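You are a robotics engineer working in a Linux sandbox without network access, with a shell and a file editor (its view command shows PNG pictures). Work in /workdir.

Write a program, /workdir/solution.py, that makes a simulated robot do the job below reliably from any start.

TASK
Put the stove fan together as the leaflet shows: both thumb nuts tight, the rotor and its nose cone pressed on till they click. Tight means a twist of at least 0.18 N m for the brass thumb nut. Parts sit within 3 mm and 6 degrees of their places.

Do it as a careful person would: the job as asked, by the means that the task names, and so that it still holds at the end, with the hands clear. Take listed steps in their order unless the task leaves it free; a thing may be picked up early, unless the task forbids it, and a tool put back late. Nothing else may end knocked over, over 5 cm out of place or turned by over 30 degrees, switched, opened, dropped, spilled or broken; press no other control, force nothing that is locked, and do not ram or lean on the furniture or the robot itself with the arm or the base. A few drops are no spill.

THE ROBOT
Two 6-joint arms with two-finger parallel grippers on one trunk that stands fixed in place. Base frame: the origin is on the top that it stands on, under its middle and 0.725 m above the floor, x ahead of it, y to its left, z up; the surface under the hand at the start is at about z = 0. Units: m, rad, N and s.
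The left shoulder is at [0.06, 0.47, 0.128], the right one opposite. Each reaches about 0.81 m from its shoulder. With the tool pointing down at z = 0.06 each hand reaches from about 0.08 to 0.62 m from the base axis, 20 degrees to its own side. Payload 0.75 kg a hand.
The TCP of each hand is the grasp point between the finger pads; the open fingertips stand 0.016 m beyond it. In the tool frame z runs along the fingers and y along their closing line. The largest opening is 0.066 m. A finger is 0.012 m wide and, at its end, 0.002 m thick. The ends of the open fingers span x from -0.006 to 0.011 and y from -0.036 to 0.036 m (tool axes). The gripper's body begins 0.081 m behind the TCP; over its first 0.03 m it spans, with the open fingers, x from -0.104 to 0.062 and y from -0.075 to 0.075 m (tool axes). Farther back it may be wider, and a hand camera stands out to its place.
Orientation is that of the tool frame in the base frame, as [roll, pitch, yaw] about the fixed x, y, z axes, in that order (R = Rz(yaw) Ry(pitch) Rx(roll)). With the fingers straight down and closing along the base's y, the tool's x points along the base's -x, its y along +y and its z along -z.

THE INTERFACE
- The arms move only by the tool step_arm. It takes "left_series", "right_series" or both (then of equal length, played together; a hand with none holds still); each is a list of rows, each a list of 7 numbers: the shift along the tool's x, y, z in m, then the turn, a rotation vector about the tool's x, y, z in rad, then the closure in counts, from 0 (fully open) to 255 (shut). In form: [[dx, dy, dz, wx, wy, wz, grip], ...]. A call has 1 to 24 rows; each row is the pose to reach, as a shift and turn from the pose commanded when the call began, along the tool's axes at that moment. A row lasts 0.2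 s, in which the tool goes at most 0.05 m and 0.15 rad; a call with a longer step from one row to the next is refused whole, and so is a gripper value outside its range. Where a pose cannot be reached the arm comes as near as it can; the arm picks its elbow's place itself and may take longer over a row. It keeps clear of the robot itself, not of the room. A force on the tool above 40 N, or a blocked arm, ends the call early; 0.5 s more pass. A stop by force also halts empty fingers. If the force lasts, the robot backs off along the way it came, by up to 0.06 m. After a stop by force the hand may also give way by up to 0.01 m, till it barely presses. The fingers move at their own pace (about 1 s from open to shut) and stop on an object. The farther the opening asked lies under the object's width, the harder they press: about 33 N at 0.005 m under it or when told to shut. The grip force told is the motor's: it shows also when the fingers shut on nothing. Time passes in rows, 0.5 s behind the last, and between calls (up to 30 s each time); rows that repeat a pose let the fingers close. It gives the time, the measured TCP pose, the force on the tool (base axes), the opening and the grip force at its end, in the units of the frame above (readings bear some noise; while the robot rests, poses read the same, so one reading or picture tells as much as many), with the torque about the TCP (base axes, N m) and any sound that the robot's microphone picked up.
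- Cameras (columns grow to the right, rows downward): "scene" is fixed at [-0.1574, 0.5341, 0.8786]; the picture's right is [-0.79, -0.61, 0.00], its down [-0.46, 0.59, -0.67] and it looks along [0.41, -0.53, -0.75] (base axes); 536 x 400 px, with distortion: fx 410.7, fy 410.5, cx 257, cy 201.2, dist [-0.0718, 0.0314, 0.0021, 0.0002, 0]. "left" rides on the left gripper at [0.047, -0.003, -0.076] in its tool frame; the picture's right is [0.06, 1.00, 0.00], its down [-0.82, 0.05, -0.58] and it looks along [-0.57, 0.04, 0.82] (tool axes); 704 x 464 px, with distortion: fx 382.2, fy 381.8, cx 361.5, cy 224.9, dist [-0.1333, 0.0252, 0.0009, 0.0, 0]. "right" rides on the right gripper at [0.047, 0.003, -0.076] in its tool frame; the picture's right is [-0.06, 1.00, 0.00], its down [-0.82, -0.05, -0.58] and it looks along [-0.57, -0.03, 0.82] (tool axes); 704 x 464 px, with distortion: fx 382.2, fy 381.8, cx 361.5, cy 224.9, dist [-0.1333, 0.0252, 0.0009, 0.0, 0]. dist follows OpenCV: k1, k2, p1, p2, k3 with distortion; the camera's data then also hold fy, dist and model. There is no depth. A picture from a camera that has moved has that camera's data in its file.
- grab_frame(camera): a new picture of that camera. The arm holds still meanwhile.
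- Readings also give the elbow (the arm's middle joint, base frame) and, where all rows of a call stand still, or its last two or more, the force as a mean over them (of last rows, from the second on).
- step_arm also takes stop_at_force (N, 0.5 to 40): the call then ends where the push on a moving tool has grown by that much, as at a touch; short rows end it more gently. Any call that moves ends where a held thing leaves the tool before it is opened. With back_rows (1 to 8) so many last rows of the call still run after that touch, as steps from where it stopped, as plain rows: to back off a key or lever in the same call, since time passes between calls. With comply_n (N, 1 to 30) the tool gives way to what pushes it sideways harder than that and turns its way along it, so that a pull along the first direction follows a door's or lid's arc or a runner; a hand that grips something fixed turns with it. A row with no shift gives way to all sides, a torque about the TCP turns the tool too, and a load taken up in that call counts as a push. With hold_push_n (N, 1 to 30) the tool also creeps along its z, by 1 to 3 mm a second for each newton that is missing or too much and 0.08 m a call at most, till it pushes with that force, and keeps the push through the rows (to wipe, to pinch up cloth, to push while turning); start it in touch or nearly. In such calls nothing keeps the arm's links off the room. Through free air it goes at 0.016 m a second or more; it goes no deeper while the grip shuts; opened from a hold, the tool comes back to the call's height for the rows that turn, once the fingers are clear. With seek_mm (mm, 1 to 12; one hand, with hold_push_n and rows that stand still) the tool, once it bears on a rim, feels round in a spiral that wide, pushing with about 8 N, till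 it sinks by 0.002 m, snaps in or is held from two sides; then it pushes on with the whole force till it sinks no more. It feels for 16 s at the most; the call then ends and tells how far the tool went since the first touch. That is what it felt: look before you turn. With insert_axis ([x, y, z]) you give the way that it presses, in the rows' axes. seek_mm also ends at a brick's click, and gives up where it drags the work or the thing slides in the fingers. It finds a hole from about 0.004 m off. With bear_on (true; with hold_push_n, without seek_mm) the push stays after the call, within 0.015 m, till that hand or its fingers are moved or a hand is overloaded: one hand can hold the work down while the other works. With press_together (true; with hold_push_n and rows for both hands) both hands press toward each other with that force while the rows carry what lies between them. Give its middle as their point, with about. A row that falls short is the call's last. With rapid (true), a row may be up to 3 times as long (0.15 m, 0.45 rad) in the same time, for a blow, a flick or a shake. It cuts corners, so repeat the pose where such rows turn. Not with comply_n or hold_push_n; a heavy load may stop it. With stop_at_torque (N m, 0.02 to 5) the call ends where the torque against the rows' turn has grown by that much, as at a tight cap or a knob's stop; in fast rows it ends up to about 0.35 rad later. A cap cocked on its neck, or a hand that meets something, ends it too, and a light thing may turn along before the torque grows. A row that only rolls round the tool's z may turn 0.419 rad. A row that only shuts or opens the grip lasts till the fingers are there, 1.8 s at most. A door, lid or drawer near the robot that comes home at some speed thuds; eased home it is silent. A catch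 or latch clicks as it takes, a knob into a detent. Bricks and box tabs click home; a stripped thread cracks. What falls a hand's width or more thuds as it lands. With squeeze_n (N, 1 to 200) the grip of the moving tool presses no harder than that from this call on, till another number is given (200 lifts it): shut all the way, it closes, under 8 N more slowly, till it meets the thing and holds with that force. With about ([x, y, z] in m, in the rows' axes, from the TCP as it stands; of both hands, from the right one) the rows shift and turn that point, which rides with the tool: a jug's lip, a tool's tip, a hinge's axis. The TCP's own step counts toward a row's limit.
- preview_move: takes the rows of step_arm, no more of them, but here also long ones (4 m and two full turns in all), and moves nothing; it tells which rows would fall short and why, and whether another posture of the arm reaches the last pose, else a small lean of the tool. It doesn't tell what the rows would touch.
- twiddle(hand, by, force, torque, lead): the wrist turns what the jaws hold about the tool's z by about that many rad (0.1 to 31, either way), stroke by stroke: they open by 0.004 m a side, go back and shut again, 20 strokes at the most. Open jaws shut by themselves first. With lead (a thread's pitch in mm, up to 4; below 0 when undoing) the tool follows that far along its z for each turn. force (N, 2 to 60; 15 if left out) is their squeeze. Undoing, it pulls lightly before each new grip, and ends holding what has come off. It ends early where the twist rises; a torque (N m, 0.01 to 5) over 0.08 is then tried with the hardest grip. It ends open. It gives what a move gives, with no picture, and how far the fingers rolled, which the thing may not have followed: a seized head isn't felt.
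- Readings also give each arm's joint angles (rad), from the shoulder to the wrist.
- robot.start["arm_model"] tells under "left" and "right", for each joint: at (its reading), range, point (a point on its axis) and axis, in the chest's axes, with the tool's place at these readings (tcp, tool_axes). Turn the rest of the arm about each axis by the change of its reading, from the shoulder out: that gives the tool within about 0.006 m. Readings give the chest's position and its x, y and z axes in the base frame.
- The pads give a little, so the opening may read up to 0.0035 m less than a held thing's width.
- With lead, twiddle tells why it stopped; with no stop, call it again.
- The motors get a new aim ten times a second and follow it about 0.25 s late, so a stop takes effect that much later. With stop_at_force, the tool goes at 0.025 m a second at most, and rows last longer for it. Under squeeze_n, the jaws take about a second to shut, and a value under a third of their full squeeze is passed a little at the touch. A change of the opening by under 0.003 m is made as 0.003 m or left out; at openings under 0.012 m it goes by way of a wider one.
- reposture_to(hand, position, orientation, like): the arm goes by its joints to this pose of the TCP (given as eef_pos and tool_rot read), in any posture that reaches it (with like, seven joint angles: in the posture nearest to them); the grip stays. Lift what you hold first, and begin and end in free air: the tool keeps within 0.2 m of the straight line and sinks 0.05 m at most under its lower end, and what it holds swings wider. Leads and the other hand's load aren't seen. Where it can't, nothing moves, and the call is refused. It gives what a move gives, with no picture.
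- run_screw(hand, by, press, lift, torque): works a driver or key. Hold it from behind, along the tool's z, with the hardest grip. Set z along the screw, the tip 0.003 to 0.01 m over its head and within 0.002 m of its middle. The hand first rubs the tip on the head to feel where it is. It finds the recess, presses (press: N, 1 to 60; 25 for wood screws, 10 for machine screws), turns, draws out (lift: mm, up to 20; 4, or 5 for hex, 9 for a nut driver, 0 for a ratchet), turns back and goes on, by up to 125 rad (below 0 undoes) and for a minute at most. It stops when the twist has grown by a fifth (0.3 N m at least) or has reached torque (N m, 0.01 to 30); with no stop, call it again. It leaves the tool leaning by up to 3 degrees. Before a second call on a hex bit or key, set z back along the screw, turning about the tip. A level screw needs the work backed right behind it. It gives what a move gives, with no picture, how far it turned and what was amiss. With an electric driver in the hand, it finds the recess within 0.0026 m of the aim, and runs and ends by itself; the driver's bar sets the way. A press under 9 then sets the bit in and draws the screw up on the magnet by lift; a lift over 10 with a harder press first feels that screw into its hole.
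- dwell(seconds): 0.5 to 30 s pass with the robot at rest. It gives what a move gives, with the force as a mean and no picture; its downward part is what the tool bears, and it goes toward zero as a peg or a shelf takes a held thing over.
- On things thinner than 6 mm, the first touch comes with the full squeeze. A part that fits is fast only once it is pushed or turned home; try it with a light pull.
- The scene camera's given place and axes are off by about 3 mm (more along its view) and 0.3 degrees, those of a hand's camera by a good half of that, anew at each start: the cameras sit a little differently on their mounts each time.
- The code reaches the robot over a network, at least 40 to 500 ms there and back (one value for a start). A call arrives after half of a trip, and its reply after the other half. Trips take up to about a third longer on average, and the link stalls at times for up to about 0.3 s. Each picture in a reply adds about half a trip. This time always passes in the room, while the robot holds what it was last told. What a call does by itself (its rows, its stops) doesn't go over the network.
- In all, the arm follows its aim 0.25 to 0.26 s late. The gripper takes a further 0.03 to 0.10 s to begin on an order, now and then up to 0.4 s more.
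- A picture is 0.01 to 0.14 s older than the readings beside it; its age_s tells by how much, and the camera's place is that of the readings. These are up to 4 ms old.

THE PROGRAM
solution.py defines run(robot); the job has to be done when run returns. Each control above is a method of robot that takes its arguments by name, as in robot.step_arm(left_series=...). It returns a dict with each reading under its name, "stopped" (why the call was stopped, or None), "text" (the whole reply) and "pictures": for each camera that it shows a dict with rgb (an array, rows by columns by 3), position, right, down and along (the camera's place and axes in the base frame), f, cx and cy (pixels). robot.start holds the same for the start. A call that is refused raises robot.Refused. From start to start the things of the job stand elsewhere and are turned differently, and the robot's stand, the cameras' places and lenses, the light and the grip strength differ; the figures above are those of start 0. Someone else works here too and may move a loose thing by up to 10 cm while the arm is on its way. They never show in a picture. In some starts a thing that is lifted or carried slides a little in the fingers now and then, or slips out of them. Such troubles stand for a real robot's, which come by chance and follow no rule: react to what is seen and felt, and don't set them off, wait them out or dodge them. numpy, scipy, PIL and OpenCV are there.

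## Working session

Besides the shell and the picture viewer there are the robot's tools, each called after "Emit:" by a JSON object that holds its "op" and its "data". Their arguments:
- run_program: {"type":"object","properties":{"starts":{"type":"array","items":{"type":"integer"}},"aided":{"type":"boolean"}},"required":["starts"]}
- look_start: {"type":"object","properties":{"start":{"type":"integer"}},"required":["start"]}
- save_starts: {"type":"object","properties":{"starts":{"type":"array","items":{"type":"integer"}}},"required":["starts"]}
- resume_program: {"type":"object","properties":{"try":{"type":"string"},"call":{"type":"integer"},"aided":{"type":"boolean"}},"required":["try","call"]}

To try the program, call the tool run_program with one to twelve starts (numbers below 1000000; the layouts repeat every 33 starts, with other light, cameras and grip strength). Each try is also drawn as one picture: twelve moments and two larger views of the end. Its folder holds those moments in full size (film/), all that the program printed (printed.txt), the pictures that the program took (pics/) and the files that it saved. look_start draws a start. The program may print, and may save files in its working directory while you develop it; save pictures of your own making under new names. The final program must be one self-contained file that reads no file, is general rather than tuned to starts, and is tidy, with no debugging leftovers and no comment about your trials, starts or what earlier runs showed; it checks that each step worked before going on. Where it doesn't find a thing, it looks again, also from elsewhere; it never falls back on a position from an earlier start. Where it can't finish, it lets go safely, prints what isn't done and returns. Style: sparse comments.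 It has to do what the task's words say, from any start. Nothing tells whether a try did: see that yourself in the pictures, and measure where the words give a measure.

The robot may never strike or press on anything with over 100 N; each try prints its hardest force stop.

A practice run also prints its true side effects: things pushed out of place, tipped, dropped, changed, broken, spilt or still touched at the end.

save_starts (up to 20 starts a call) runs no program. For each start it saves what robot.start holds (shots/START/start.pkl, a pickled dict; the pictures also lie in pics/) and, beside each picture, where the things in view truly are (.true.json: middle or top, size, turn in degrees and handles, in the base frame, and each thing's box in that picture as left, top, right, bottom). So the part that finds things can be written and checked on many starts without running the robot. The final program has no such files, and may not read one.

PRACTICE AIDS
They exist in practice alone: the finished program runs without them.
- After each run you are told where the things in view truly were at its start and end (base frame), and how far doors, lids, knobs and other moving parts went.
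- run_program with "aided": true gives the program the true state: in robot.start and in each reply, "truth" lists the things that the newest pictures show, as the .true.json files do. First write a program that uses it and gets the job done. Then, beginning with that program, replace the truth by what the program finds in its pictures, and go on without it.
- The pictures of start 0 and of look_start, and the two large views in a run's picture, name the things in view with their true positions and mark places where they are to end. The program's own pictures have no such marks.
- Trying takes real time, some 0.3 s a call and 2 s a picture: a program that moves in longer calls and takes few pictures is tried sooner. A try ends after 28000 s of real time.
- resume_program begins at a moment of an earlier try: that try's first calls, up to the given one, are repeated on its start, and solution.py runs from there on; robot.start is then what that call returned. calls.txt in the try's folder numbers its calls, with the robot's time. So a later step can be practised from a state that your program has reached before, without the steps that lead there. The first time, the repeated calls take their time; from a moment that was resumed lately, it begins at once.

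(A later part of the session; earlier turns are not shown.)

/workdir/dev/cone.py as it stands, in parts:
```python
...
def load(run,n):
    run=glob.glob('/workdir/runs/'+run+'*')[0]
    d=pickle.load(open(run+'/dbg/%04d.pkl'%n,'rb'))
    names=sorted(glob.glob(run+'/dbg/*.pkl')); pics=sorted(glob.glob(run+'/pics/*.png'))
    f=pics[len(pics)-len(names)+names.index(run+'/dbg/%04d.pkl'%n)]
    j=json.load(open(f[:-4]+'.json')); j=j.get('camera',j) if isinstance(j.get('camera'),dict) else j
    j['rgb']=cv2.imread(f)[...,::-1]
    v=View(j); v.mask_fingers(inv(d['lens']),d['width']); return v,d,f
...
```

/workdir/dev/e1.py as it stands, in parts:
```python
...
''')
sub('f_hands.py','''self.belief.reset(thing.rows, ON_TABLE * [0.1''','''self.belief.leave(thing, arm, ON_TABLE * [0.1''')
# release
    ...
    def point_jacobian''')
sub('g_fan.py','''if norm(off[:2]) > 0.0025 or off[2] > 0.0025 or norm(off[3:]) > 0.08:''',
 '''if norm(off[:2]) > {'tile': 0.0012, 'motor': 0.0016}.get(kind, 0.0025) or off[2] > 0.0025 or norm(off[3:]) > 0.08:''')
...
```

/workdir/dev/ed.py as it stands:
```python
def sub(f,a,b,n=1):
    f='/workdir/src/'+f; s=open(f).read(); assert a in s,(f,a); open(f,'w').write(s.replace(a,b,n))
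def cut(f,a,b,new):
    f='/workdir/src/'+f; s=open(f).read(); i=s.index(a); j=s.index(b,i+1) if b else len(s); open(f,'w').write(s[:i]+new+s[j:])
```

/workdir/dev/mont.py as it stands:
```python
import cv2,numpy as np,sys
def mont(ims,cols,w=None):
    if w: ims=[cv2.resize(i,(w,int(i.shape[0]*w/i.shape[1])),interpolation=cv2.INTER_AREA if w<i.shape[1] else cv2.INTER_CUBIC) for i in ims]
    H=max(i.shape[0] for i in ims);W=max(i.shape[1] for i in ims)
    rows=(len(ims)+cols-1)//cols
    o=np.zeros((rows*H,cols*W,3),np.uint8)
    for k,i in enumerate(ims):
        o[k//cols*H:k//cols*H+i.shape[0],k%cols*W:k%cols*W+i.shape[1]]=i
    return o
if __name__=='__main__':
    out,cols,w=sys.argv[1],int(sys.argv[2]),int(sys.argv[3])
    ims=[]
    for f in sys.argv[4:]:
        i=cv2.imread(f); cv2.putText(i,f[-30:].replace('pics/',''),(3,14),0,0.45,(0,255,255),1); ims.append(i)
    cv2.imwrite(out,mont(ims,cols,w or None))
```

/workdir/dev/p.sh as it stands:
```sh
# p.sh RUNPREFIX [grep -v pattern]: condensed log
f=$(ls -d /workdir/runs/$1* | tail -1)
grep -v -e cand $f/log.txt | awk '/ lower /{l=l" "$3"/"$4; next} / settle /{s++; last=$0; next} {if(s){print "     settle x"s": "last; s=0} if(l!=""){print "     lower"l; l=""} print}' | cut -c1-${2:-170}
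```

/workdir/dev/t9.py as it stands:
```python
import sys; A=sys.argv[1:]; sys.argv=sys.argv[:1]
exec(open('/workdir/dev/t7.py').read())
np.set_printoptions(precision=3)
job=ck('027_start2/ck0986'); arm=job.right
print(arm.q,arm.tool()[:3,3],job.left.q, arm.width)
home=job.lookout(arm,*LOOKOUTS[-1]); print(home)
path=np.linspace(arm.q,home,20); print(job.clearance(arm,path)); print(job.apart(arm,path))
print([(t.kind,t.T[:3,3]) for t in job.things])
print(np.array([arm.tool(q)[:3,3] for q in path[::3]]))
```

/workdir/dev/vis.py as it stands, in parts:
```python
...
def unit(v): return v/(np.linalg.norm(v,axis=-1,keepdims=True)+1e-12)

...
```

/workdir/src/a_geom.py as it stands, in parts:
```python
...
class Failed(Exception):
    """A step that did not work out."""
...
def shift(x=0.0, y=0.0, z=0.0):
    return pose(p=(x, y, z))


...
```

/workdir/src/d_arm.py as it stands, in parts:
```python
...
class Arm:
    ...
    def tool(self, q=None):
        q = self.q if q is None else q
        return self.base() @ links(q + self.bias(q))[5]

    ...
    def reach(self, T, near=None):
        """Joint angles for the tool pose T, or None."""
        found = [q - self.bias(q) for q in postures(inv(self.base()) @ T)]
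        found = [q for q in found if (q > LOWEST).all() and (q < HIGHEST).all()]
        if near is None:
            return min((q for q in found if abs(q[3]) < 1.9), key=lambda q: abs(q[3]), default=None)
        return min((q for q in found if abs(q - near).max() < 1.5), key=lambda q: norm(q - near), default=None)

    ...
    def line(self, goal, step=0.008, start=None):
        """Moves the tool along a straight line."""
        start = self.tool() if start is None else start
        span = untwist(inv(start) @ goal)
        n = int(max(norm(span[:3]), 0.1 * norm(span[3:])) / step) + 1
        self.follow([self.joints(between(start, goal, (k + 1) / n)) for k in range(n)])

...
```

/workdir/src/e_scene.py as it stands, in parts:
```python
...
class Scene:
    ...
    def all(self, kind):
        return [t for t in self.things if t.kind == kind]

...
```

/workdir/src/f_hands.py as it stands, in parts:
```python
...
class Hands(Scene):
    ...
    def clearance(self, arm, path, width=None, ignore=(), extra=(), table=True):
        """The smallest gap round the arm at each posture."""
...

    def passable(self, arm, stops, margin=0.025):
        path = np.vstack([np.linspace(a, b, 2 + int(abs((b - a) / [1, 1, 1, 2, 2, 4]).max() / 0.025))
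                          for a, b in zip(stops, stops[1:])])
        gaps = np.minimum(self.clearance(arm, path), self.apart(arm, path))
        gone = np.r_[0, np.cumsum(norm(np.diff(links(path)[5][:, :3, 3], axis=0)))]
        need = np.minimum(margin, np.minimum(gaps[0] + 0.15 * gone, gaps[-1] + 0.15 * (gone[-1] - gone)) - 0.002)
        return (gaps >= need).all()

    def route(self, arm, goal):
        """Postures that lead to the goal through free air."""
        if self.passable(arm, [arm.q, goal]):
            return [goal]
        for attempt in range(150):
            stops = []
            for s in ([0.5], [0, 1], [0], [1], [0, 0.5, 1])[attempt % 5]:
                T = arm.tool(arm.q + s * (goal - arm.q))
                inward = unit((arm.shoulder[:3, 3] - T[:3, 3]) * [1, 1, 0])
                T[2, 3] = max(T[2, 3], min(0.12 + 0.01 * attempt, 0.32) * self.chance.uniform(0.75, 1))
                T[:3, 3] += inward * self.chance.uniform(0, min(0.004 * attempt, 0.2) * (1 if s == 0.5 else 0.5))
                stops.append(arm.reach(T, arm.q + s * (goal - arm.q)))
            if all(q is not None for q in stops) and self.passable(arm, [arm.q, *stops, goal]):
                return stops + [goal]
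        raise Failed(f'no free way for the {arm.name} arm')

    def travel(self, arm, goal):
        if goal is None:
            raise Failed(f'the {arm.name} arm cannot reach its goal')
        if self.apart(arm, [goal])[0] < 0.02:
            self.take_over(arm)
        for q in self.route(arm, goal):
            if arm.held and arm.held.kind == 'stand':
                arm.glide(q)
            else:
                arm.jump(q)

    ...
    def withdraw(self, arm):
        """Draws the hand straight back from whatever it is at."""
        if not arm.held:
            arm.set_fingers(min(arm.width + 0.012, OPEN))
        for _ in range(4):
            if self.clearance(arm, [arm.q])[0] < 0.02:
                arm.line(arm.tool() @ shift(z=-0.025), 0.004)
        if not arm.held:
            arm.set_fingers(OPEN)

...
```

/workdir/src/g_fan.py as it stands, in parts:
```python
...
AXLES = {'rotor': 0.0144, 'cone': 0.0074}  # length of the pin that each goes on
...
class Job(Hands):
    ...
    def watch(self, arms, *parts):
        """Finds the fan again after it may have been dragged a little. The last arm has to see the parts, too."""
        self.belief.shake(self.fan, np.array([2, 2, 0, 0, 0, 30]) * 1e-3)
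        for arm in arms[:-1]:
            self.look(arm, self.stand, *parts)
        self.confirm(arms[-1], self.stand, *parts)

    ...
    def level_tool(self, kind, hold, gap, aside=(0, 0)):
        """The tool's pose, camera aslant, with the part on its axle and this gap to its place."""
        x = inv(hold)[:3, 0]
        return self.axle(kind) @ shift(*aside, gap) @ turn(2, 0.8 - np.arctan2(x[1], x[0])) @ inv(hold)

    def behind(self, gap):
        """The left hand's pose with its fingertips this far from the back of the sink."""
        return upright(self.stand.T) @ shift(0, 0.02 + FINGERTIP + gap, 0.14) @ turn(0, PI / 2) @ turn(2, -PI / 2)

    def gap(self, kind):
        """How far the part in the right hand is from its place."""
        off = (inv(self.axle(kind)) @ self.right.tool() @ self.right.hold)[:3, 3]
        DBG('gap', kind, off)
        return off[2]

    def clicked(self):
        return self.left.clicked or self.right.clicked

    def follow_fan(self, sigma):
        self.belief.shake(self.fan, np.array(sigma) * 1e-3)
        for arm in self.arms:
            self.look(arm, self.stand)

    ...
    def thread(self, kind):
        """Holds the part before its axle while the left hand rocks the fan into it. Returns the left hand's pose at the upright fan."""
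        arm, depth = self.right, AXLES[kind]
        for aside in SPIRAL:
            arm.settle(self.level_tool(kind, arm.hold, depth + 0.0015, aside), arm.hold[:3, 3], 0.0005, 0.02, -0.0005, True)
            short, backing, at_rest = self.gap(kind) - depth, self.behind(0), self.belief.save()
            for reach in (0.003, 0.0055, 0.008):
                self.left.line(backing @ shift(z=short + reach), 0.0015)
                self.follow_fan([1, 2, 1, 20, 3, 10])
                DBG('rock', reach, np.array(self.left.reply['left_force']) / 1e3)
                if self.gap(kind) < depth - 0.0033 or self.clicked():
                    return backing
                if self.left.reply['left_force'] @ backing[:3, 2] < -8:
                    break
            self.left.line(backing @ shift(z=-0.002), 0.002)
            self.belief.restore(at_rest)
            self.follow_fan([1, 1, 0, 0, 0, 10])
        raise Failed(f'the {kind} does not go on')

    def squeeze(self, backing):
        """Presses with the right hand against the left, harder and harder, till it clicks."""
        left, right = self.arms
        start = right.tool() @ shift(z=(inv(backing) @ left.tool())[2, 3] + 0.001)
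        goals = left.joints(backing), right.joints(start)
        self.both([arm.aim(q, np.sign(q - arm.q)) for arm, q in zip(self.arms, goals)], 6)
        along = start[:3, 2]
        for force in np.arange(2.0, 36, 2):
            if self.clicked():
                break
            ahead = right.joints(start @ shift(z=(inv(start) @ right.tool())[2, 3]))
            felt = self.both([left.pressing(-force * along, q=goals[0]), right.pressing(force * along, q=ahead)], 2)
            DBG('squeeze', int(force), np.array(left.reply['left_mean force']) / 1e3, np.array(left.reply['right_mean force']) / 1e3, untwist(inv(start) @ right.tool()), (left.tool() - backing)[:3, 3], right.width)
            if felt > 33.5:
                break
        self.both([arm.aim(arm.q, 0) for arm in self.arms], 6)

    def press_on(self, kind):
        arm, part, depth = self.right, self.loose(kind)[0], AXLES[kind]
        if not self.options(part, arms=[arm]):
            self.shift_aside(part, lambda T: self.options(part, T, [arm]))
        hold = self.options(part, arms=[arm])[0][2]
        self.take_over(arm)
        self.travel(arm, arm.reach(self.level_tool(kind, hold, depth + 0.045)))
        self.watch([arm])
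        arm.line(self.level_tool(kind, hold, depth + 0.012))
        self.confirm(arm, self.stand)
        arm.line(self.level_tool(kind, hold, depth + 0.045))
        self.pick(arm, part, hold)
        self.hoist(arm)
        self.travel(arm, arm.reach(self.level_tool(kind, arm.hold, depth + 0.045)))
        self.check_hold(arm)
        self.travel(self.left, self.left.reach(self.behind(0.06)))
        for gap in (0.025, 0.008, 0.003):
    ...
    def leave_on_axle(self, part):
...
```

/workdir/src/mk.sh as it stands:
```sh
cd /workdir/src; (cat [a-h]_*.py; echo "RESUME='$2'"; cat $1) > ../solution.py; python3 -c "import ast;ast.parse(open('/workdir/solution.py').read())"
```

```bash
cd /workdir/dev; export OMP_NUM_THREADS=1 OPENBLAS_NUM_THREADS=1; cat > e3.py <<'EOF'
from ed import sub,cut
cut('f_hands.py','''        if self.passable(arm, [arm.q, goal]):
            return [goal]''','''    def travel(''','''        for attempt in range(420):
            stops = []
            for s in ([], [0.5], [0, 1], [0], [1], [0, 0.5, 1])[attempt % 6]:
                near = arm.q + s * (goal - arm.q)
                T = arm.tool(near) @ shift(z=-self.chance.uniform(0, min(0.0005 * attempt, 0.08)))
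                inward = unit((arm.shoulder[:3, 3] - T[:3, 3]) * [1, 1, 0])
                T[2, 3] = max(T[2, 3], min(0.12 + 0.01 * attempt, 0.32) * self.chance.uniform(0.75 * (attempt < 60), 1))
                T[:3, 3] += inward * self.chance.uniform(0, min(0.004 * attempt, 0.2) * (1 if s == 0.5 else 0.5))
                stops.append(arm.reach(T, near))
            if all(q is not None for q in stops):
                if self.passable(arm, [arm.q, *stops, goal], np.interp(attempt, [180, 420], [0.025, 0.008])):
                    return stops + [goal]
        raise Failed(f'no free way for the {arm.name} arm')

''')
sub('f_hands.py','def passable(self, arm, stops, margin=0.025):','def passable(self, arm, stops, margin):')
sub('f_hands.py','''            if self.clearance(arm, [arm.q])[0] < 0.02:
                arm.line''','''            if self.clearance(arm, [arm.q])[0] < 0.025:
                arm.line''')
sub('g_fan.py','''                if self.clicked():
                    break
                backing = self.behind(0)
        finally:
            self.leave_on_axle(part)
''','''                if self.clicked():
                    break
                if not self.on_axle(kind):
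                    raise Failed(f'the {kind} has missed its axle')
                backing = self.behind(0)
        finally:
            if self.on_axle(kind):
                self.leave_on_axle(part)
''')
sub('g_fan.py','''                if self.gap(kind) < depth - 0.0033 or self.clicked():
''','''                if self.on_axle(kind):
''')
sub('g_fan.py','''    def follow_fan(''','''    def on_axle(self, kind):
        return self.clicked() or -0.004 < self.gap(kind) < AXLES[kind] - 0.0033

    def follow_fan(''')
sub('g_fan.py','''        self.watch([arm])
        arm.line(self.level_tool(kind, hold, depth + 0.012))''','''        self.watch([arm], *[t for t in self.fan if t.kind == 'rotor'])
        arm.line(self.level_tool(kind, hold, depth + 0.012))''')
EOF
python3 e3.py; cat >> t9.py <<'EOF'
import time; t=time.time(); print(job.route(arm,home),time.time()-t)
EOF
python3 t9.py | tail -3; cd ../src; sh mk.sh tail_dev.py
```

```text
 [ 0.368 -0.435  0.212]
 [ 0.289 -0.466  0.26 ]]
[array([ 0.831,  0.002,  2.752, -0.759, -1.309, -2.088]), array([-0.005, -0.587,  1.822,  0.038,  1.981, -0.172]), array([-0.004, -0.432,  1.825,  0.038,  1.823, -0.171])] 0.6001152992248535
```

Emit:
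{"op": "run_program", "data": {"starts": [1,3,7,8,10,11]}}

```text
start 1: the program ran to its end; ended at 1047 s after 706 calls; force stops 0; side effects: none; picture: runs/028_start1/film.png
truly, at the start (base frame, m): stove fan stand middle [0.174, 0.022, 0.087], turned 133.0 degrees; thermoelectric tile middle [0.263, 0.341, 0.016], turned -90.0 degrees; finned heat sink middle [0.148, 0.18, 0.028], turned 177.0 degrees; fan motor middle [0.301, 0.242, 0.014], turned -120.0 degrees; motor strap middle [0.37, 0.31, 0.009], turned 12.0 degrees; steel spacer middle [0.408, -0.021, 0.007], turned -61.0 degrees; steel spacer middle [0.252, -0.191, 0.007], turned 150.0 degrees; brass thumb nut middle [0.39, 0.064, 0.008], turned 14.0 degrees; brass thumb nut middle [0.121, -0.237, 0.008], turned -26.0 degrees; three-vaned rotor middle [0.505, -0.251, 0.016], turned -14.0 degrees; nose cone middle [0.15, -0.096, 0.01], turned -118.0 degrees; leaflet middle [0.562, 0.2, 0.118], turned -91.0 degrees; tile rest middle [0.263, 0.341, 0.007], turned -90.0 degrees
truly, at the end (base frame, m): stove fan stand middle [0.182, -0.014, 0.087], turned -2.0 degrees; finned heat sink middle [0.182, -0.014, 0.14], turned 179.0 degrees; fan motor middle [0.181, -0.027, 0.147], turned -2.0 degrees; motor strap middle [0.182, -0.014, 0.155], turned -1.0 degrees; steel spacer middle [0.146, -0.013, 0.157], turned -89.0 degrees; brass thumb nut middle [0.095, 0.118, 0.008], turned -13.0 degrees; brass thumb nut middle [0.218, -0.015, 0.173], turned 23.0 degrees; three-vaned rotor middle [0.505, -0.251, 0.016], turned -14.0 degrees; fountain cover middle [0.245, -0.57, 0.013], turned -90.0 degrees; tile rest middle [0.262, 0.342, 0.007], turned -90.0 degrees; new fountain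 filter middle [0.06, -0.65, 0.014], turned -90.0 degrees; leaflet middle [0.389, -0.82, 0.096], turned -90.0 degrees; cat fountain basin middle [0.13, -0.82, 0.054], turned -90.0 degrees; leaflet middle [0.562, 0.2, 0.118], turned -91.0 degrees
Trouble while setting up the stand: the cone slipped out of the fingers
Trouble while running a thumb nut down: list index out of range
Trouble while running a thumb nut down: list index out of range
Trouble while running a thumb nut down: list index out of range
Trouble while running a thumb nut down: list index out of range
END ['running a thumb nut down', 'tightening a thumb nut'] [('rotor', False), ('cone', False)]

start 3: the program ran to its end; ended at 2039 s after 1299 calls; force stops 0; side effects: none; picture: runs/028_start3/film.png
truly, at the start (base frame, m): stove fan stand middle [0.206, -0.263, 0.087], turned -13.0 degrees; thermoelectric tile middle [0.189, 0.21, 0.016], turned -66.0 degrees; finned heat sink middle [0.253, 0.027, 0.028], turned -171.0 degrees; fan motor middle [0.279, 0.104, 0.014], turned -119.0 degrees; motor strap middle [0.378, 0.125, 0.009], turned -87.0 degrees; steel spacer middle [0.376, 0.269, 0.007], turned 64.0 degrees; steel spacer middle [0.43, -0.056, 0.007], turned -54.0 degrees; brass thumb nut middle [0.192, -0.369, 0.008], turned -73.0 degrees; brass thumb nut middle [0.339, -0.102, 0.008], turned 121.0 degrees; three-vaned rotor middle [0.473, -0.325, 0.016], turned -91.0 degrees; nose cone middle [0.282, -0.172, 0.01], turned 120.0 degrees; leaflet middle [0.569, 0.18, 0.118], turned -90.0 degrees; fountain cover middle [0.245, -0.62, 0.013], turned -90.0 degrees; tile rest middle [0.189, 0.21, 0.007], turned -66.0 degrees
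truly, at the end (base frame, m): stove fan stand middle [0.184, -0.051, 0.087], turned -5.0 degrees; thermoelectric tile middle [0.184, -0.052, 0.11], turned -95.0 degrees; finned heat sink middle [0.184, -0.052, 0.14], turned 175.0 degrees; fan motor middle [0.182, -0.065, 0.147], turned -6.0 degrees; motor strap middle [0.184, -0.051, 0.155], turned 175.0 degrees; steel spacer middle [0.22, -0.055, 0.157], turned 88.0 degrees; steel spacer middle [0.148, -0.048, 0.157], turned -120.0 degrees; brass thumb nut middle [0.22, -0.054, 0.172], turned -113.0 degrees; brass thumb nut middle [0.148, -0.048, 0.172], turned -69.0 degrees; three-vaned rotor middle [0.171, -0.094, 0.137], turned 175.0 degrees; nose cone middle [0.177, -0.114, 0.146], turned -6.0 degrees; fountain cover middle [0.245, -0.62, 0.013], turned -90.0 degrees; tile rest middle [0.189, 0.21, 0.007], turned -66.0 degrees; new fountain filter middle [0.06, -0.7, 0.014], turned -90.0 degrees
Trouble while fitting the tile: the tile does not sit right
Trouble while pressing the cone on: the cone does not go on
END [] [('rotor', True), ('cone', True)]

start 7: the program ran to its end; ended at 786 s after 554 calls; force stops 0; side effects: none; picture: runs/028_start7/film.png
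truly, at the start (base frame, m): stove fan stand middle [0.17, 0.012, 0.087], turned 25.0 degrees; thermoelectric tile middle [0.273, 0.3, 0.016], turned -111.0 degrees; finned heat sink middle [0.229, 0.163, 0.028], turned -46.0 degrees; fan motor middle [0.403, 0.133, 0.014], turned -66.0 degrees; motor strap middle [0.335, 0.397, 0.009], turned 21.0 degrees; steel spacer middle [0.361, -0.063, 0.007], turned -145.0 degrees; steel spacer middle [0.491, -0.23, 0.007], turned -42.0 degrees; brass thumb nut middle [0.09, -0.216, 0.008], turned 55.0 degrees; brass thumb nut middle [0.366, 0.076, 0.008], turned -155.0 degrees; three-vaned rotor middle [0.318, -0.226, 0.016], turned -169.0 degrees; nose cone middle [0.342, -0.008, 0.01], turned 167.0 degrees; tile rest middle [0.273, 0.3, 0.007], turned -111.0 degrees; leaflet middle [0.576, 0.156, 0.118], turned -89.0 degrees
truly, at the end (base frame, m): stove fan stand middle [0.189, -0.007, 0.087], turned -1.0 degrees; thermoelectric tile middle [0.189, -0.007, 0.11], turned -91.0 degrees; finned heat sink middle [0.189, -0.008, 0.14], turned -1.0 degrees; fan motor middle [0.189, -0.022, 0.147], turned -1.0 degrees; motor strap middle [0.189, -0.008, 0.155], turned -1.0 degrees; steel spacer middle [0.153, -0.007, 0.157], turned 112.0 degrees; steel spacer middle [0.225, -0.008, 0.157], turned -67.0 degrees; brass thumb nut middle [0.225, -0.008, 0.173], turned 114.0 degrees; brass thumb nut middle [0.366, 0.076, 0.008], turned -155.0 degrees; three-vaned rotor middle [0.318, -0.226, 0.016], turned -169.0 degrees; nose cone middle [0.342, -0.008, 0.01], turned 167.0 degrees; fountain cover middle [0.245, -0.62, 0.013], turned -90.0 degrees; tile rest middle [0.273, 0.299, 0.007], turned -111.0 degrees
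Trouble while fitting the spacer: the spacer is not where it was
Trouble while running a thumb nut down: no way to move the nut
Trouble while running a thumb nut down: no way to move the nut
Trouble while running a thumb nut down: no way to move the nut
Trouble while running a thumb nut down: no way to move the nut
END ['running a thumb nut down', 'tightening a thumb nut'] [('rotor', False), ('cone', False)]

start 8: the program ran to its end; ended at 896 s after 654 calls; force stops 0; side effects: none; picture: runs/028_start8/film.png
truly, at the start (base frame, m): stove fan stand middle [0.343, -0.068, 0.087], turned -155.0 degrees; thermoelectric tile middle [0.344, 0.257, 0.016], turned -122.0 degrees; finned heat sink middle [0.208, 0.144, 0.028], turned -140.0 degrees; fan motor middle [0.368, 0.146, 0.014], turned -95.0 degrees; motor strap middle [0.239, 0.399, 0.009], turned 41.0 degrees; steel spacer middle [0.27, 0.029, 0.007], turned 49.0 degrees; steel spacer middle [0.337, 0.059, 0.007], turned -51.0 degrees; brass thumb nut middle [0.329, 0.1, 0.008], turned -93.0 degrees; brass thumb nut middle [0.266, -0.202, 0.008], turned -126.0 degrees; three-vaned rotor middle [0.142, -0.04, 0.016], turned -84.0 degrees; nose cone middle [0.489, -0.072, 0.01], turned -64.0 degrees; tile rest middle [0.344, 0.257, 0.007], turned -122.0 degrees; leaflet middle [0.553, 0.191, 0.118], turned -90.0 degrees
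truly, at the end (base frame, m): stove fan stand middle [0.163, -0.004, 0.087], turned 0.0 degrees; thermoelectric tile middle [0.163, -0.004, 0.11], turned -91.0 degrees; finned heat sink middle [0.163, -0.003, 0.14], turned 0.0 degrees; fan motor middle [0.162, -0.017, 0.147], turned 0.0 degrees; motor strap middle [0.163, -0.003, 0.155], turned 0.0 degrees; steel spacer middle [0.198, -0.004, 0.157], turned -111.0 degrees; steel spacer middle [0.126, -0.004, 0.157], turned 24.0 degrees; brass thumb nut middle [0.329, 0.1, 0.008], turned -93.0 degrees; brass thumb nut middle [0.266, -0.202, 0.008], turned -126.0 degrees; three-vaned rotor middle [0.131, -0.146, 0.016], turned -51.0 degrees; nose cone middle [0.489, -0.072, 0.01], turned -64.0 degrees; fountain cover middle [0.245, -0.62, 0.013], turned -90.0 degrees; tile rest middle [0.344, 0.257, 0.007], turned -122.0 degrees
Trouble while fitting the spacer: the spacer does not sit right
Trouble while fitting the spacer: the spacer cannot be reached by the fingers
Trouble while finding the spacer: the spacer is nowhere to be seen
Trouble while finding the spacer: the spacer is nowhere to be seen
Trouble while finding the spacer: the spacer is nowhere to be seen
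Trouble while finding the spacer: the spacer is nowhere to be seen
END ['finding the spacer', 'fitting the spacer'] [('rotor', False), ('cone', False)]

start 10: the program ran to its end; ended at 2023 s after 1256 calls; force stops 0; side effects: none; picture: runs/028_start10/film.png
truly, at the start (base frame, m): stove fan stand middle [0.213, 0.116, 0.087], turned 28.0 degrees; thermoelectric tile middle [0.172, 0.29, 0.016], turned -93.0 degrees; finned heat sink middle [0.186, -0.115, 0.028], turned -90.0 degrees; fan motor middle [0.368, 0.163, 0.014], turned -109.0 degrees; motor strap middle [0.381, -0.006, 0.009], turned -97.0 degrees; steel spacer middle [0.269, -0.092, 0.007], turned -166.0 degrees; steel spacer middle [0.234, -0.225, 0.007], turned 160.0 degrees; brass thumb nut middle [0.256, -0.146, 0.008], turned 55.0 degrees; brass thumb nut middle [0.414, -0.26, 0.008], turned 146.0 degrees; three-vaned rotor middle [0.471, -0.388, 0.016], turned -39.0 degrees; nose cone middle [0.48, -0.235, 0.01], turned 143.0 degrees; tile rest middle [0.172, 0.29, 0.007], turned -93.0 degrees
truly, at the end (base frame, m): stove fan stand middle [0.191, -0.025, 0.087], turned -3.0 degrees; thermoelectric tile middle [0.191, -0.025, 0.11], turned -93.0 degrees; finned heat sink middle [0.191, -0.026, 0.14], turned 177.0 degrees; fan motor middle [0.19, -0.04, 0.147], turned -5.0 degrees; motor strap middle [0.191, -0.024, 0.155], turned -3.0 degrees; steel spacer middle [0.155, -0.022, 0.157], turned -161.0 degrees; steel spacer middle [0.227, -0.026, 0.157], turned 98.0 degrees; brass thumb nut middle [0.155, -0.023, 0.172], turned 28.0 degrees; brass thumb nut middle [0.227, -0.027, 0.172], turned 149.0 degrees; three-vaned rotor middle [0.179, -0.068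, 0.137], turned 176.0 degrees; nose cone middle [0.186, -0.089, 0.146], turned -4.0 degrees; fountain cover middle [0.245, -0.67, 0.013], turned -90.0 degrees; tile rest middle [0.171, 0.291, 0.007], turned -93.0 degrees; new fountain filter middle [0.06, -0.75, 0.014], turned -90.0 degrees
Trouble while pressing the rotor on: the rotor is not where it was
END [] [('cone', True), ('rotor', True)]

start 11: the program ran to its end; ended at 1314 s after 906 calls; force stops 0; side effects: none; picture: runs/028_start11/film.png
truly, at the start (base frame, m): stove fan stand middle [0.25, -0.014, 0.087], turned 15.0 degrees; thermoelectric tile middle [0.183, 0.31, 0.016], turned -126.0 degrees; finned heat sink middle [0.144, 0.095, 0.028], turned 180.0 degrees; fan motor middle [0.369, 0.112, 0.014], turned -79.0 degrees; motor strap middle [0.36, 0.207, 0.009], turned -92.0 degrees; steel spacer middle [0.364, -0.066, 0.007], turned 126.0 degrees; steel spacer middle [0.206, -0.105, 0.007], turned -117.0 degrees; brass thumb nut middle [0.213, -0.178, 0.008], turned -140.0 degrees; brass thumb nut middle [0.284, 0.099, 0.008], turned 46.0 degrees; three-vaned rotor middle [0.392, -0.295, 0.016], turned -160.0 degrees; nose cone middle [0.246, -0.394, 0.01], turned -58.0 degrees; leaflet middle [0.565, 0.181, 0.118], turned -95.0 degrees; tile rest middle [0.183, 0.31, 0.007], turned -126.0 degrees
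truly, at the end (base frame, m): stove fan stand middle [0.196, -0.006, 0.087], turned -1.0 degrees; finned heat sink middle [0.196, -0.006, 0.14], turned 178.0 degrees; fan motor middle [0.195, -0.02, 0.147], turned -1.0 degrees; motor strap middle [0.196, -0.007, 0.155], turned 178.0 degrees; brass thumb nut middle [0.232, -0.007, 0.173], turned -44.0 degrees; brass thumb nut middle [0.172, -0.003, 0.17], turned 98.0 degrees; three-vaned rotor middle [0.392, -0.295, 0.016], turned -160.0 degrees; nose cone middle [0.246, -0.394, 0.01], turned -58.0 degrees; fountain cover middle [0.245, -0.62, 0.013], turned -90.0 degrees; tile rest middle [0.183, 0.31, 0.007], turned -126.0 degrees; new fountain filter middle [0.06, -0.7, 0.014], turned -90.0 degrees
Trouble while running a thumb nut down: the nut slipped out of the fingers
Trouble while running a thumb nut down: the nut is not where it was
Trouble while finding the nut: the nut is nowhere to be seen
Trouble while finding the nut: the nut is nowhere to be seen
Trouble while finding the nut: the nut is nowhere to be seen
Trouble while finding the nut: the nut is nowhere to be seen
END ['finding the nut', 'running a thumb nut down'] [('rotor', False), ('cone', False)]
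```

View /workdir/runs/028_start10/film.png

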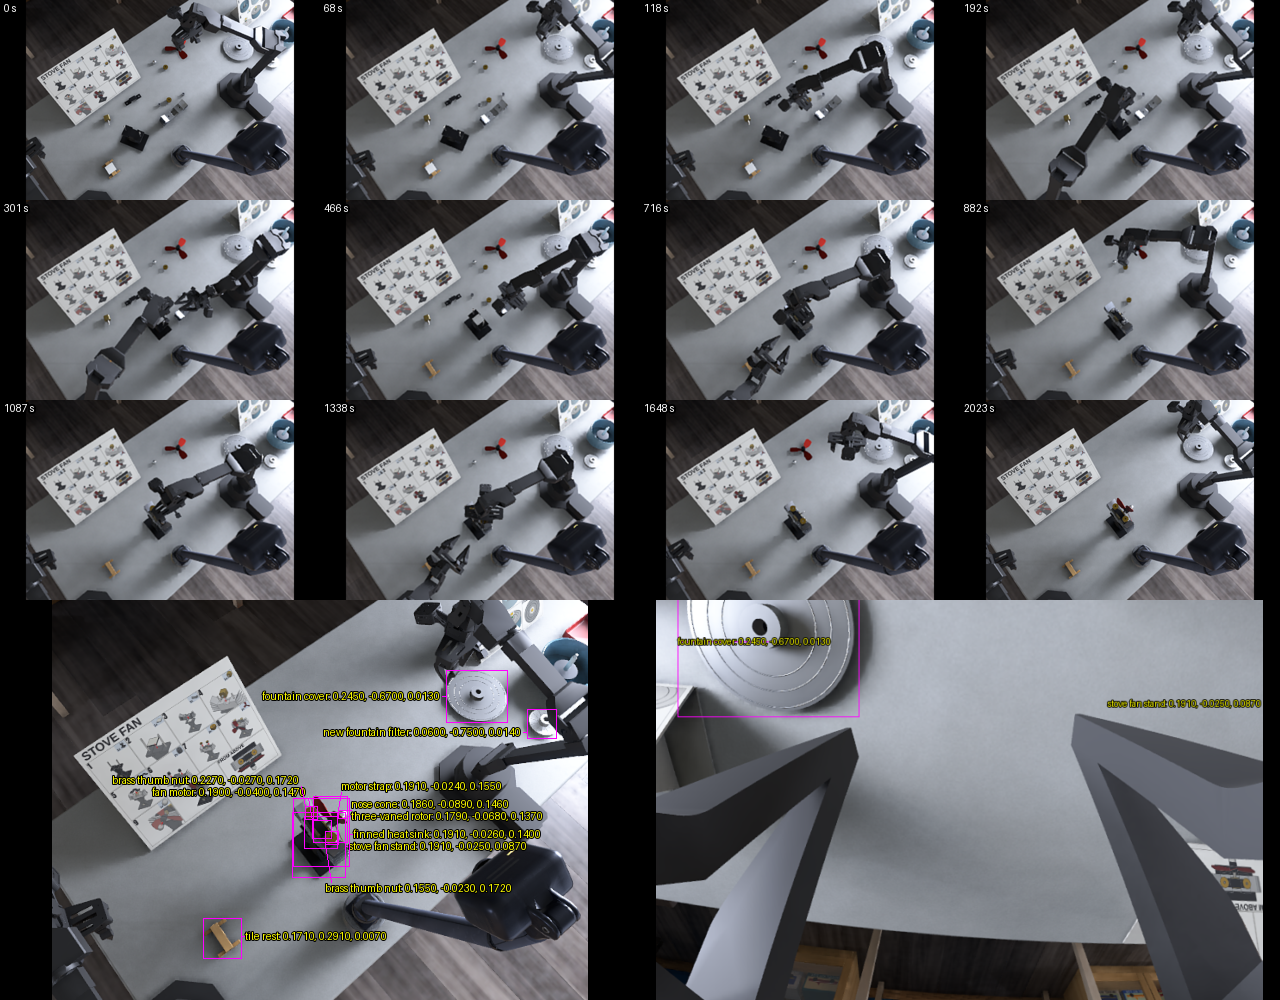

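```bash
cd /workdir/dev; grep -A1 Trouble ../runs/028_start*/log.txt | grep " at " | cut -c12-170 | uniq; sh p.sh 028_start1$ 2>/dev/null | head -0; sed -i 's#runs/$1\*#runs/$1#' p.sh; sh p.sh 028_start1 | sed -n '/setting up the stand/,/fitting the tile/p' | grep -v look | head -40
```

```text
_start1/log.txt-   at finish:614 < jump:604 < travel:1207 < set_down:1378 < shift_aside:1436 < place_stand:1486 Lost
_start1/log.txt-   at bring:1536 < run_down:1647 < work:1865 IndexError
_start10/log.txt-   at confirm:1238 < pick:1289 < press_on:1785 < work:1865 Lost
_start11/log.txt-   at finish:614 < jump:604 < travel:1207 < bring:1540 < run_down:1647 < work:1865 Lost
_start11/log.txt-   at confirm:1238 < watch:1602 < take_nut:1623 < run_down:1658 < work:1865 Lost
_start11/log.txt-   at survey:1415 < work:1865 Failed
_start3/log.txt-   at fit_part:1593 < work:1865 Failed
_start3/log.txt-   at thread:1755 < press_on:1798 < work:1865 Failed
_start7/log.txt-   at confirm:1238 < pick:1291 < bring:1538 < fit_part:1578 < work:1865 Lost
_start7/log.txt-   at shift_aside:1437 < bring:1535 < run_down:1647 < work:1865 Failed
_start8/log.txt-   at fit_part:1593 < work:1865 Failed
_start8/log.txt-   at pick:1294 < bring:1538 < fit_part:1578 < work:1865 Lost
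_start8/log.txt-   at survey:1415 < work:1865 Failed
===== setting up the stand call 42
 42 site [190.  -5.] ['cone']
     settle x1:    50 settle [ 0.2  0.4  0.  -1.3  0.3  0.7] [  0.7 -13.7   7.8  -0.5  -5.1   0.1] 5.6
     lower 5.5/0.0 0.5/7.9
 52 grip cone 20.1 [-1.  -0.3  0.5  0.5  4.5  1. ]
53 hold cone 0.75 [ -0.2  -1.1   1.6   1.  -14.8  -0.2] w 20.1
   [58] heard: thud
   [58] stopped (left hand): the held thing left the tool; the commanded pose is now the measured one
Trouble while setting up the stand: the cone slipped out of the fingers
   at finish:614 < jump:604 < travel:1207 < set_down:1378 < shift_aside:1436 < place_stand:1486 Lost
===== getting the hands clear call 58
===== finding the cone call 63
===== setting up the stand call 104
 104 site [190.  -5.] []
     settle x3:    114 settle [-1.1  0.4  0.  -0.5  5.1  2.2] [  0.3 -12.    2.4  -5.2   0.1  -0.8] 4.9
     lower 4.8/0.0 0.9/3.2
 116 grip stand 35.9 [-0.4  1.   0.9 -4.5  0.6  2.1]
117 hold stand 0.63 [-0.8 -1.5 -1.3 -7.5 -8.4 11.5] w 35.9
122 hold stand 0.73 [ -0.1  -0.1  -0.  -15.1  -2.3  -2.1] w 35.9
     lower 8.0/0.0 5.6/9.8 5.8/16.6
===== fitting the tile call 131
```

```bash
cd /workdir/dev; sh p.sh 028_start8 150 | grep -B42 -A22 "does not sit right" | cut -c1-150
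```

```text
384 hold spacer 0.83 [  0.2  -0.   -0.4   0.1 -12.2  -0. ] w 13.1
384 look right stand 0.75 rotor 0.79 motor 0.76 strap 0.70 nut 0.87
385 look left stand 0.70 tile 0.81 sink 0.61 motor 0.76 strap 0.71
385 cross 0.84 [0.5 0.1 0.1]
 385 in spacer [ -0.3  -0.2  -4.6  18.4 -11.9 -10.8]
     lower 8.3/0.0 4.3/11.0 4.0/18.1 3.8/22.2
 389 seated spacer [-1.8  0.7 -0.2  3.9 -4.7 -3.6]
395 look left stand 0.72 spacer 0.70 tile 0.81 sink 0.64 motor 0.74 strap 0.73
396 look right stand 0.71 spacer 0.79 sink 0.73 motor 0.69 strap 0.75 nut 0.80 nut 0.89 spacer 0.83
 396 result spacer [ -0.4  -0.1   0.4 -12.2  22.3   0.1]
===== fitting the spacer call 396
403 look left stand 0.67 rotor 0.78 sink 0.61 motor 0.61 strap 0.75 nut 0.71 spacer 0.71 spacer 0.70
405 look left stand 0.68 rotor 0.82 sink 0.64 motor 0.63 strap 0.79 spacer 0.75 spacer 0.70
410 look left stand 0.92 spacer 0.77 nut 0.91 cone 0.70
412 look left spacer 0.77 nut 0.91 cone 0.75
     settle x1:    414 settle [-0.3 -0.8  0.   0.8 -1.5 -0.5] [ -2.  -12.5  -2.7   1.8   1.1  -2.2] 7.1
     lower 7.1/0.0 0.8/2.0
 416 grip spacer 13.6 [1.1 0.8 0.8 1.7 3.8 1.2]
417 hold spacer 0.83 [ -2.2  -0.2  -2.2  -0.6 -12.5  -0. ] w 13.6
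424 hold spacer 0.72 [  1.1  -0.1  -1.3  -0.1 -41.5  -0. ] w 13.6
 424 witness 30.0 100.0 300.0 0 240.0
 427 refind 300.6 757.7
427 look right stand 0.76 rotor 0.16 tile 0.76 sink 0.53 motor 0.49 strap 0.49 spacer 0.45
429 hold spacer 0.65 [ 0.5 -0.1 -0.9 -1.  -6.4 -0. ] w 13.6
 429 refind 260.4 521.4
429 look left stand 0.52 rotor 0.82 sink 0.21 strap 0.37 nut 0.83 spacer 0.47
430 look right stand 0.72 rotor 0.23 tile 0.77 sink 0.70 motor 0.72 strap 0.60 spacer 0.74
430 cross 0.00 [-0.8 -0.   2.3]
     settle x4:    433 settle [ 0.  -0.6  0.  -3.2  1.9 -0.5] [  0.9 -10.1   0.2  -2.4  -2.9   1.3] 4.8
433 aimed [-0.1  0.   4.8 -6.  11.3 -0.5]
     lower 12.8/0.0 4.9/1.9 -1.6/-3.7
436 hold spacer 0.73 [-3.4  0.1 -1.  -0.7 28.2 -0. ] w 12.9
436 look left stand 0.64 rotor 0.82 sink 0.52 strap 0.76 spacer 0.64
 437 refind 384.8 763.5
437 look right stand 0.76 rotor 0.19 tile 0.83 sink 0.78 motor 0.78 strap 0.67 spacer 0.68
437 cross 0.60 [ 3.9  0.5 -6. ]
 437 in spacer [  4.2  -6.9 -11.1  40.8   3.   10.4]
     lower 10.7/0.0 1.4/2.8 0.4/3.5
 440 seated spacer [  3.8  -7.3  -3.6   0.3 -18.   10.2]
446 look right stand 0.76 spacer 0.66 rotor 0.78 tile 0.82 sink 0.79 motor 0.81 strap 0.64 spacer 0.74
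447 look left stand 0.71 spacer 0.63 rotor 0.83 sink 0.69 motor 0.59 strap 0.84 spacer 0.74
 447 result spacer [ -1.4   2.1  -3.6  -5.3 -22.2  -1. ]
Trouble while fitting the spacer: the spacer does not sit right
   at fit_part:1593 < work:1865 Failed
===== getting the hands clear call 447
===== fitting the spacer call 451
456 look right stand 0.68 rotor 0.83 sink 0.66 motor 0.64 strap 0.77 spacer 0.76 spacer 0.41
458 look right stand 0.76 rotor 0.83 sink 0.66 motor 0.67 strap 0.87 spacer 0.75 spacer 0.45
461 look right stand 0.68 spacer 0.55 sink 0.69 motor 0.71 strap 0.76 spacer 0.74
463 look right stand 0.68 spacer 0.53 sink 0.72 motor 0.74 strap 0.71 spacer 0.71
     settle x1:    465 settle [-0.3  0.6  0.   1.3 -2.1  4.1] [  1.6 -16.7  -1.2  -1.9  -1.2  -2.4] 8.3
     lower 8.3/0.0 5.3/12.4 4.6/20.6
Trouble while fitting the spacer: the spacer cannot be reached by the fingers
   at pick:1294 < bring:1538 < fit_part:1578 < work:1865 Lost
===== getting the hands clear call 467
===== finding the spacer call 473
Trouble while finding the spacer: the spacer is nowhere to be seen
   at survey:1415 < work:1865 Failed
===== getting the hands clear call 514
===== finding the spacer call 518
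Trouble while finding the spacer: the spacer is nowhere to be seen
   at survey:1415 < work:1865 Failed
===== getting the hands clear call 560
===== finding the spacer call 564
Trouble while finding the spacer: the spacer is nowhere to be seen
```

```bash
cd /workdir/dev; sh p.sh 028_start11 150 | grep -B10 -A75 "nut slipped" | grep -v "^[0-9]* look.*xx" | cut -c1-120
```

```text
584 look right stand 0.70 sink 0.78 motor 0.57 strap 0.66 spacer 0.71
586 look right stand 0.76 sink 0.77 motor 0.65 strap 0.80 spacer 0.81
591 look right nut 0.90
593 look right nut 0.91
     settle x5:    599 settle [-0.8  0.2  0.   3.8  6.  -2.5] [ -1.3 -15.    2.4   7.2  -1.   -0.1] 7.7
     lower 7.7/0.0 -0.5/-1.1
 601 grip nut 23.2 [-0.3 -0.1 -0.5  4.5 -2.4 -2.3]
602 hold nut 0.27 [-0.3  0.1 -0.   0.6 -4.  -0.1] w 23.2
   [605] heard: thud
   [605] stopped (right hand): the held thing left the tool; the commanded pose is now the measured one
Trouble while running a thumb nut down: the nut slipped out of the fingers
   at finish:614 < jump:604 < travel:1207 < bring:1540 < run_down:1647 < work:1865 Lost
===== getting the hands clear call 605
===== finding the nut call 610
===== running a thumb nut down call 647
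651 look left nut 0.55
653 look left nut 0.51
     settle x1:    655 settle [ 0.6  0.6  0.  -0.1 -1.7  2.2] [  1.1 -14.5   2.6   1.3  -2.3  -1.5] 6.9
     lower 6.9/0.0 0.3/0.5
 657 grip nut 24.8 [ 0.8 -0.6  0.3 -0.8  2.5 -1.5]
658 hold nut 0.79 [-1.2  0.3  2.1  1.3  2.6  0.1] w 24.8
661 hold nut 0.87 [-0.1 -0.   0.4  0.7 -7.   0.2] w 24.8
     lower 10.9/0.0 0.8/3.4
669 look left nut 0.56
673 look right stand 0.71 sink 0.77 motor 0.56 strap 0.72 spacer 0.70
675 look right stand 0.77 sink 0.78 motor 0.71 strap 0.79 spacer 0.78
679 look right nut 0.51
681 look right nut 0.47
     settle x2:    684 settle [-0.4 -0.7  0.   2.3  7.  -3.4] [-2.7 -9.8  4.4  7.2 -0.1 -0.6] 4.2
     lower 4.2/0.0 -0.9/-2.5
 686 grip nut 23.5 [-0.5  0.6 -0.9  2.6 -5.7 -4.7]
687 hold nut 0.54 [-1.3  0.4  2.  -0.7 59.5  0.1] w 23.5
692 hold nut 0.84 [ -1.   -0.2   2.8   0.8 -60.7  -0.1] w 23.5
 692 witness 30.0 100.0 300.0 800.0 170.0
695 look left stand 0.70 sink 0.65 motor 0.84 strap 0.66 nut 0.85 spacer 0.72 spacer 0.66
697 hold nut 0.84 [-0.1 -0.   0.2  1.  -2.3 -0. ] w 23.5
697 look right stand 0.73 sink 0.78 motor 0.66 strap 0.85 spacer 0.83
698 look left stand 0.71 sink 0.65 motor 0.87 strap 0.68 nut 0.85 spacer 0.76 spacer 0.63
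698 cross 0.61 [-0.1 -0.1  0.1]
     settle x5:    702 settle [-0.3 -0.5  0.   2.6 -3.4  2.2] [  1.6 -18.2   8.7  -2.8  -6.5  -0.7] 6.0
702 aimed [ -0.2   1.2   6.  -16.   -2.6   2.2]
     lower 13.0/0.0 2.8/-4.3 1.4/-1.3 1.4/1.7 1.4/4.8 1.4/2.7 1.4/5.7 1.4/8.9 1.4/12.0 1.5/14.9 1.4/18.0
713 hold nut 0.79 [  0.2  -0.1   0.1  -1.3 -19.2   0.3] w 23.2
713 look right stand 0.75 sink 0.87 motor 0.69 strap 0.83
714 look left stand 0.71 sink 0.65 motor 0.86 strap 0.68 nut 0.87 spacer 0.71 spacer 0.64
714 cross 0.70 [-0.2 -0.1  0. ]
 714 in nut [ 0.8 -2.8 -3.5  2.7 -1.4 -0.6]
 716 stroke 4505.3 False [-90. 110.  60.] 23.2
720 look left stand 0.64 sink 0.66 motor 0.86 strap 0.62 nut 0.86 spacer 0.47 spacer 0.65 nut 0.21
722 look left stand 0.64 nut 0.19 sink 0.66 motor 0.89 strap 0.60 nut 0.87 spacer 0.54 spacer 0.67
723 look right stand 0.55 nut 0.22 sink 0.67 motor 0.75 strap 0.49 nut 0.61
724 look right stand 0.55 nut 0.29 sink 0.68 motor 0.76 strap 0.49 nut 0.82
Trouble while running a thumb nut down: the nut is not where it was
   at confirm:1238 < watch:1602 < take_nut:1623 < run_down:1658 < work:1865 Lost
===== getting the hands clear call 724
===== finding the nut call 729
Trouble while finding the nut: the nut is nowhere to be seen
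   at survey:1415 < work:1865 Failed
===== getting the hands clear call 771
===== finding the nut call 775
Trouble while finding the nut: the nut is nowhere to be seen
   at survey:1415 < work:1865 Failed
===== getting the hands clear call 813
===== finding the nut call 817
Trouble while finding the nut: the nut is nowhere to be seen
   at survey:1415 < work:1865 Failed
===== getting the hands clear call 856
===== finding the nut call 860
Trouble while finding the nut: the nut is nowhere to be seen
   at survey:1415 < work:1865 Failed
END ['finding the nut', 'running a thumb nut down'] [('rotor', False), ('cone', False)]
```

```bash
cd /workdir/dev; export OMP_NUM_THREADS=1 OPENBLAS_NUM_THREADS=1; cat dbg.py; python3 dbg.py 028_start8 427,429,430,437 2; python3 - <<'EOF'
import pickle,numpy as np,glob
np.set_printoptions(precision=3,suppress=True,linewidth=200)
for f in sorted(glob.glob('/workdir/runs/028_start8/dbg/*.pkl')):
    d=pickle.load(open(f,'rb')); n=int(f[-8:-4])
    if d['tag']=='study' and 140<n<460 and (d['arm']=='right' and abs(d['q'][4])<1.4 or n>400):
        T=[t for t in d['things'] if t[0]=='stand'][0][1]; print(n,d['arm'],d['q'],T[:3,3]*1e3,np.arctan2(T[1,0],T[0,0]).round(3))
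EOF
grep -E "witness|refind" ../runs/028_start8/log.txt
```

```text
import sys,cv2,glob
sys.path.insert(0,'/workdir/dev')
from mont import mont
run=sorted(glob.glob('/workdir/runs/'+sys.argv[1]+'*'))[-1]; ims=[]
for a in sys.argv[2].split(','):
    crop=a.endswith('c'); n=int(a.rstrip('c')); im=cv2.imread(run+'/dbg/%04d.jpg'%n)
    if crop: im=im[400:928,284:1084].copy()
    cv2.putText(im,a,(5,30),0,1,(0,255,255),2); ims.append(im)
cols=int(sys.argv[3]) if len(sys.argv)>3 else min(len(ims),2)
cv2.imwrite('/workdir/view/m1.png',mont(ims,cols,min(1500//cols,800)))
147 right [ 1.371 -0.087  2.756  0.116 -0.975 -2.309] [179.165  -4.93    0.134] 0.004
150 right [ 1.372 -0.087  2.756  0.117 -0.975 -2.309] [179.198  -5.019   0.154] 0.005
167 right [ 1.371 -0.087  2.757  0.116 -0.976 -2.309] [179.158  -5.153   0.177] 0.005
170 right [ 1.371 -0.087  2.757  0.116 -0.976 -2.309] [179.203  -5.136   0.169] 0.005
182 right [ 1.371 -0.087  2.757  0.116 -0.976 -2.309] [179.211  -5.416   0.167] 0.006
188 right [ 1.371 -0.087  2.757  0.116 -0.976 -2.309] [179.257  -5.725   0.166] 0.011
214 right [ 1.371 -0.257  2.729  0.129 -0.78  -2.333] [179.295  -5.309   0.156] 0.006
217 right [ 1.371 -0.256  2.728  0.137 -0.781 -2.338] [179.232  -5.352   0.159] 0.007
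220 right [ 1.371 -0.256  2.728  0.137 -0.781 -2.339] [179.061  -5.849   0.161] 0.01
230 right [ 1.371 -0.256  2.728  0.137 -0.781 -2.338] [179.016  -6.52    0.161] 0.011
258 right [ 1.389 -0.112  2.65   0.147 -0.847 -2.335] [179.283  -5.932   0.241] 0.009
261 right [ 1.389 -0.111  2.651  0.148 -0.848 -2.336] [179.316  -5.965   0.239] 0.009
267 right [ 1.389 -0.111  2.651  0.148 -0.847 -2.336] [179.289  -5.702   0.238] 0.009
270 right [ 1.389 -0.112  2.651  0.148 -0.847 -2.336] [179.262  -5.888   0.241] 0.009
279 right [ 1.389 -0.112  2.651  0.148 -0.847 -2.336] [179.232  -6.094   0.24 ] 0.007
285 right [ 1.389 -0.112  2.651  0.149 -0.847 -2.336] [179.211  -6.312   0.238] 0.008
311 right [ 1.391 -0.204  2.625  0.167 -0.731 -2.36 ] [179.278  -6.519   0.281] 0.007
314 right [ 1.391 -0.202  2.627  0.168 -0.736 -2.363] [179.273  -6.588   0.28 ] 0.007
321 right [ 1.391 -0.201  2.627  0.168 -0.736 -2.363] [179.084  -6.583   0.275] 0.008
330 right [ 1.391 -0.201  2.627  0.169 -0.736 -2.364] [179.242  -6.864   0.272] 0.008
345 right [ 1.084 -0.005  2.057  0.006  1.111 -1.376] [179.723  -7.702   0.243] 0.0
347 right [ 1.084  0.042  2.095  0.007  1.027 -1.378] [179.824  -7.747   0.228] 0.001
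403 left [-1.409  0.343  1.112  0.039  1.738 -1.426] [176.971  -7.621   0.243] 0.008
405 left [-1.414  0.476  0.907  0.038  1.814 -1.428] [176.967  -7.671   0.249] 0.008
410 left [-0.979  0.554  1.208  0.039  1.425  0.059] [177.045  -7.601   0.247] 0.008
412 left [-0.978  0.583  1.262  0.039  1.347  0.059] [177.053  -7.586   0.248] 0.008
427 right [ 1.472 -0.563  2.765  0.362 -0.532  2.942] [192.269 -14.942   0.22 ] -0.028
429 left [-1.389  0.473  0.983  0.03   1.716 -1.372] [179.945  -1.444   0.245] 0.019
430 right [ 1.472 -0.563  2.765  0.37  -0.532  2.937] [175.832  -3.382   0.256] 0.007
436 left [-1.416  0.465  1.069  0.023  1.681 -1.43 ] [173.939  -6.284   0.263] -0.002
437 right [ 1.472 -0.563  2.765  0.371 -0.532  2.936] [172.323  -5.373   0.266] -0.005
446 right [ 1.472 -0.563  2.765  0.371 -0.532  2.936] [171.888  -6.388   0.251] -0.01
447 left [-1.448  0.484  0.913  0.058  1.831 -1.449] [172.1    -6.522   0.259] -0.011
456 right [1.402 0.277 1.204 0.006 1.678 1.489] [172.225  -6.986   0.182] -0.015
458 right [1.41  0.398 1.021 0.006 1.741 1.496] [172.176  -7.018   0.18 ] -0.013
 144 witness 30.0 100.0 300.0 800.0 200.0
 211 witness 30.0 100.0 300.0 800.0 200.0
 216 refind 0.0 0.0
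 219 refind 0.0 0.0
 255 witness 30.0 100.0 300.0 800.0 170.0
 308 witness 30.0 100.0 300.0 800.0 170.0
 358 witness 30.0 100.0 300.0 0 240.0
 361 refind 357.5 738.6
 363 refind 240.5 465.4
 372 refind 411.6 716.0
 424 witness 30.0 100.0 300.0 0 240.0
 427 refind 300.6 757.7
 429 refind 260.4 521.4
 437 refind 384.8 763.5
```

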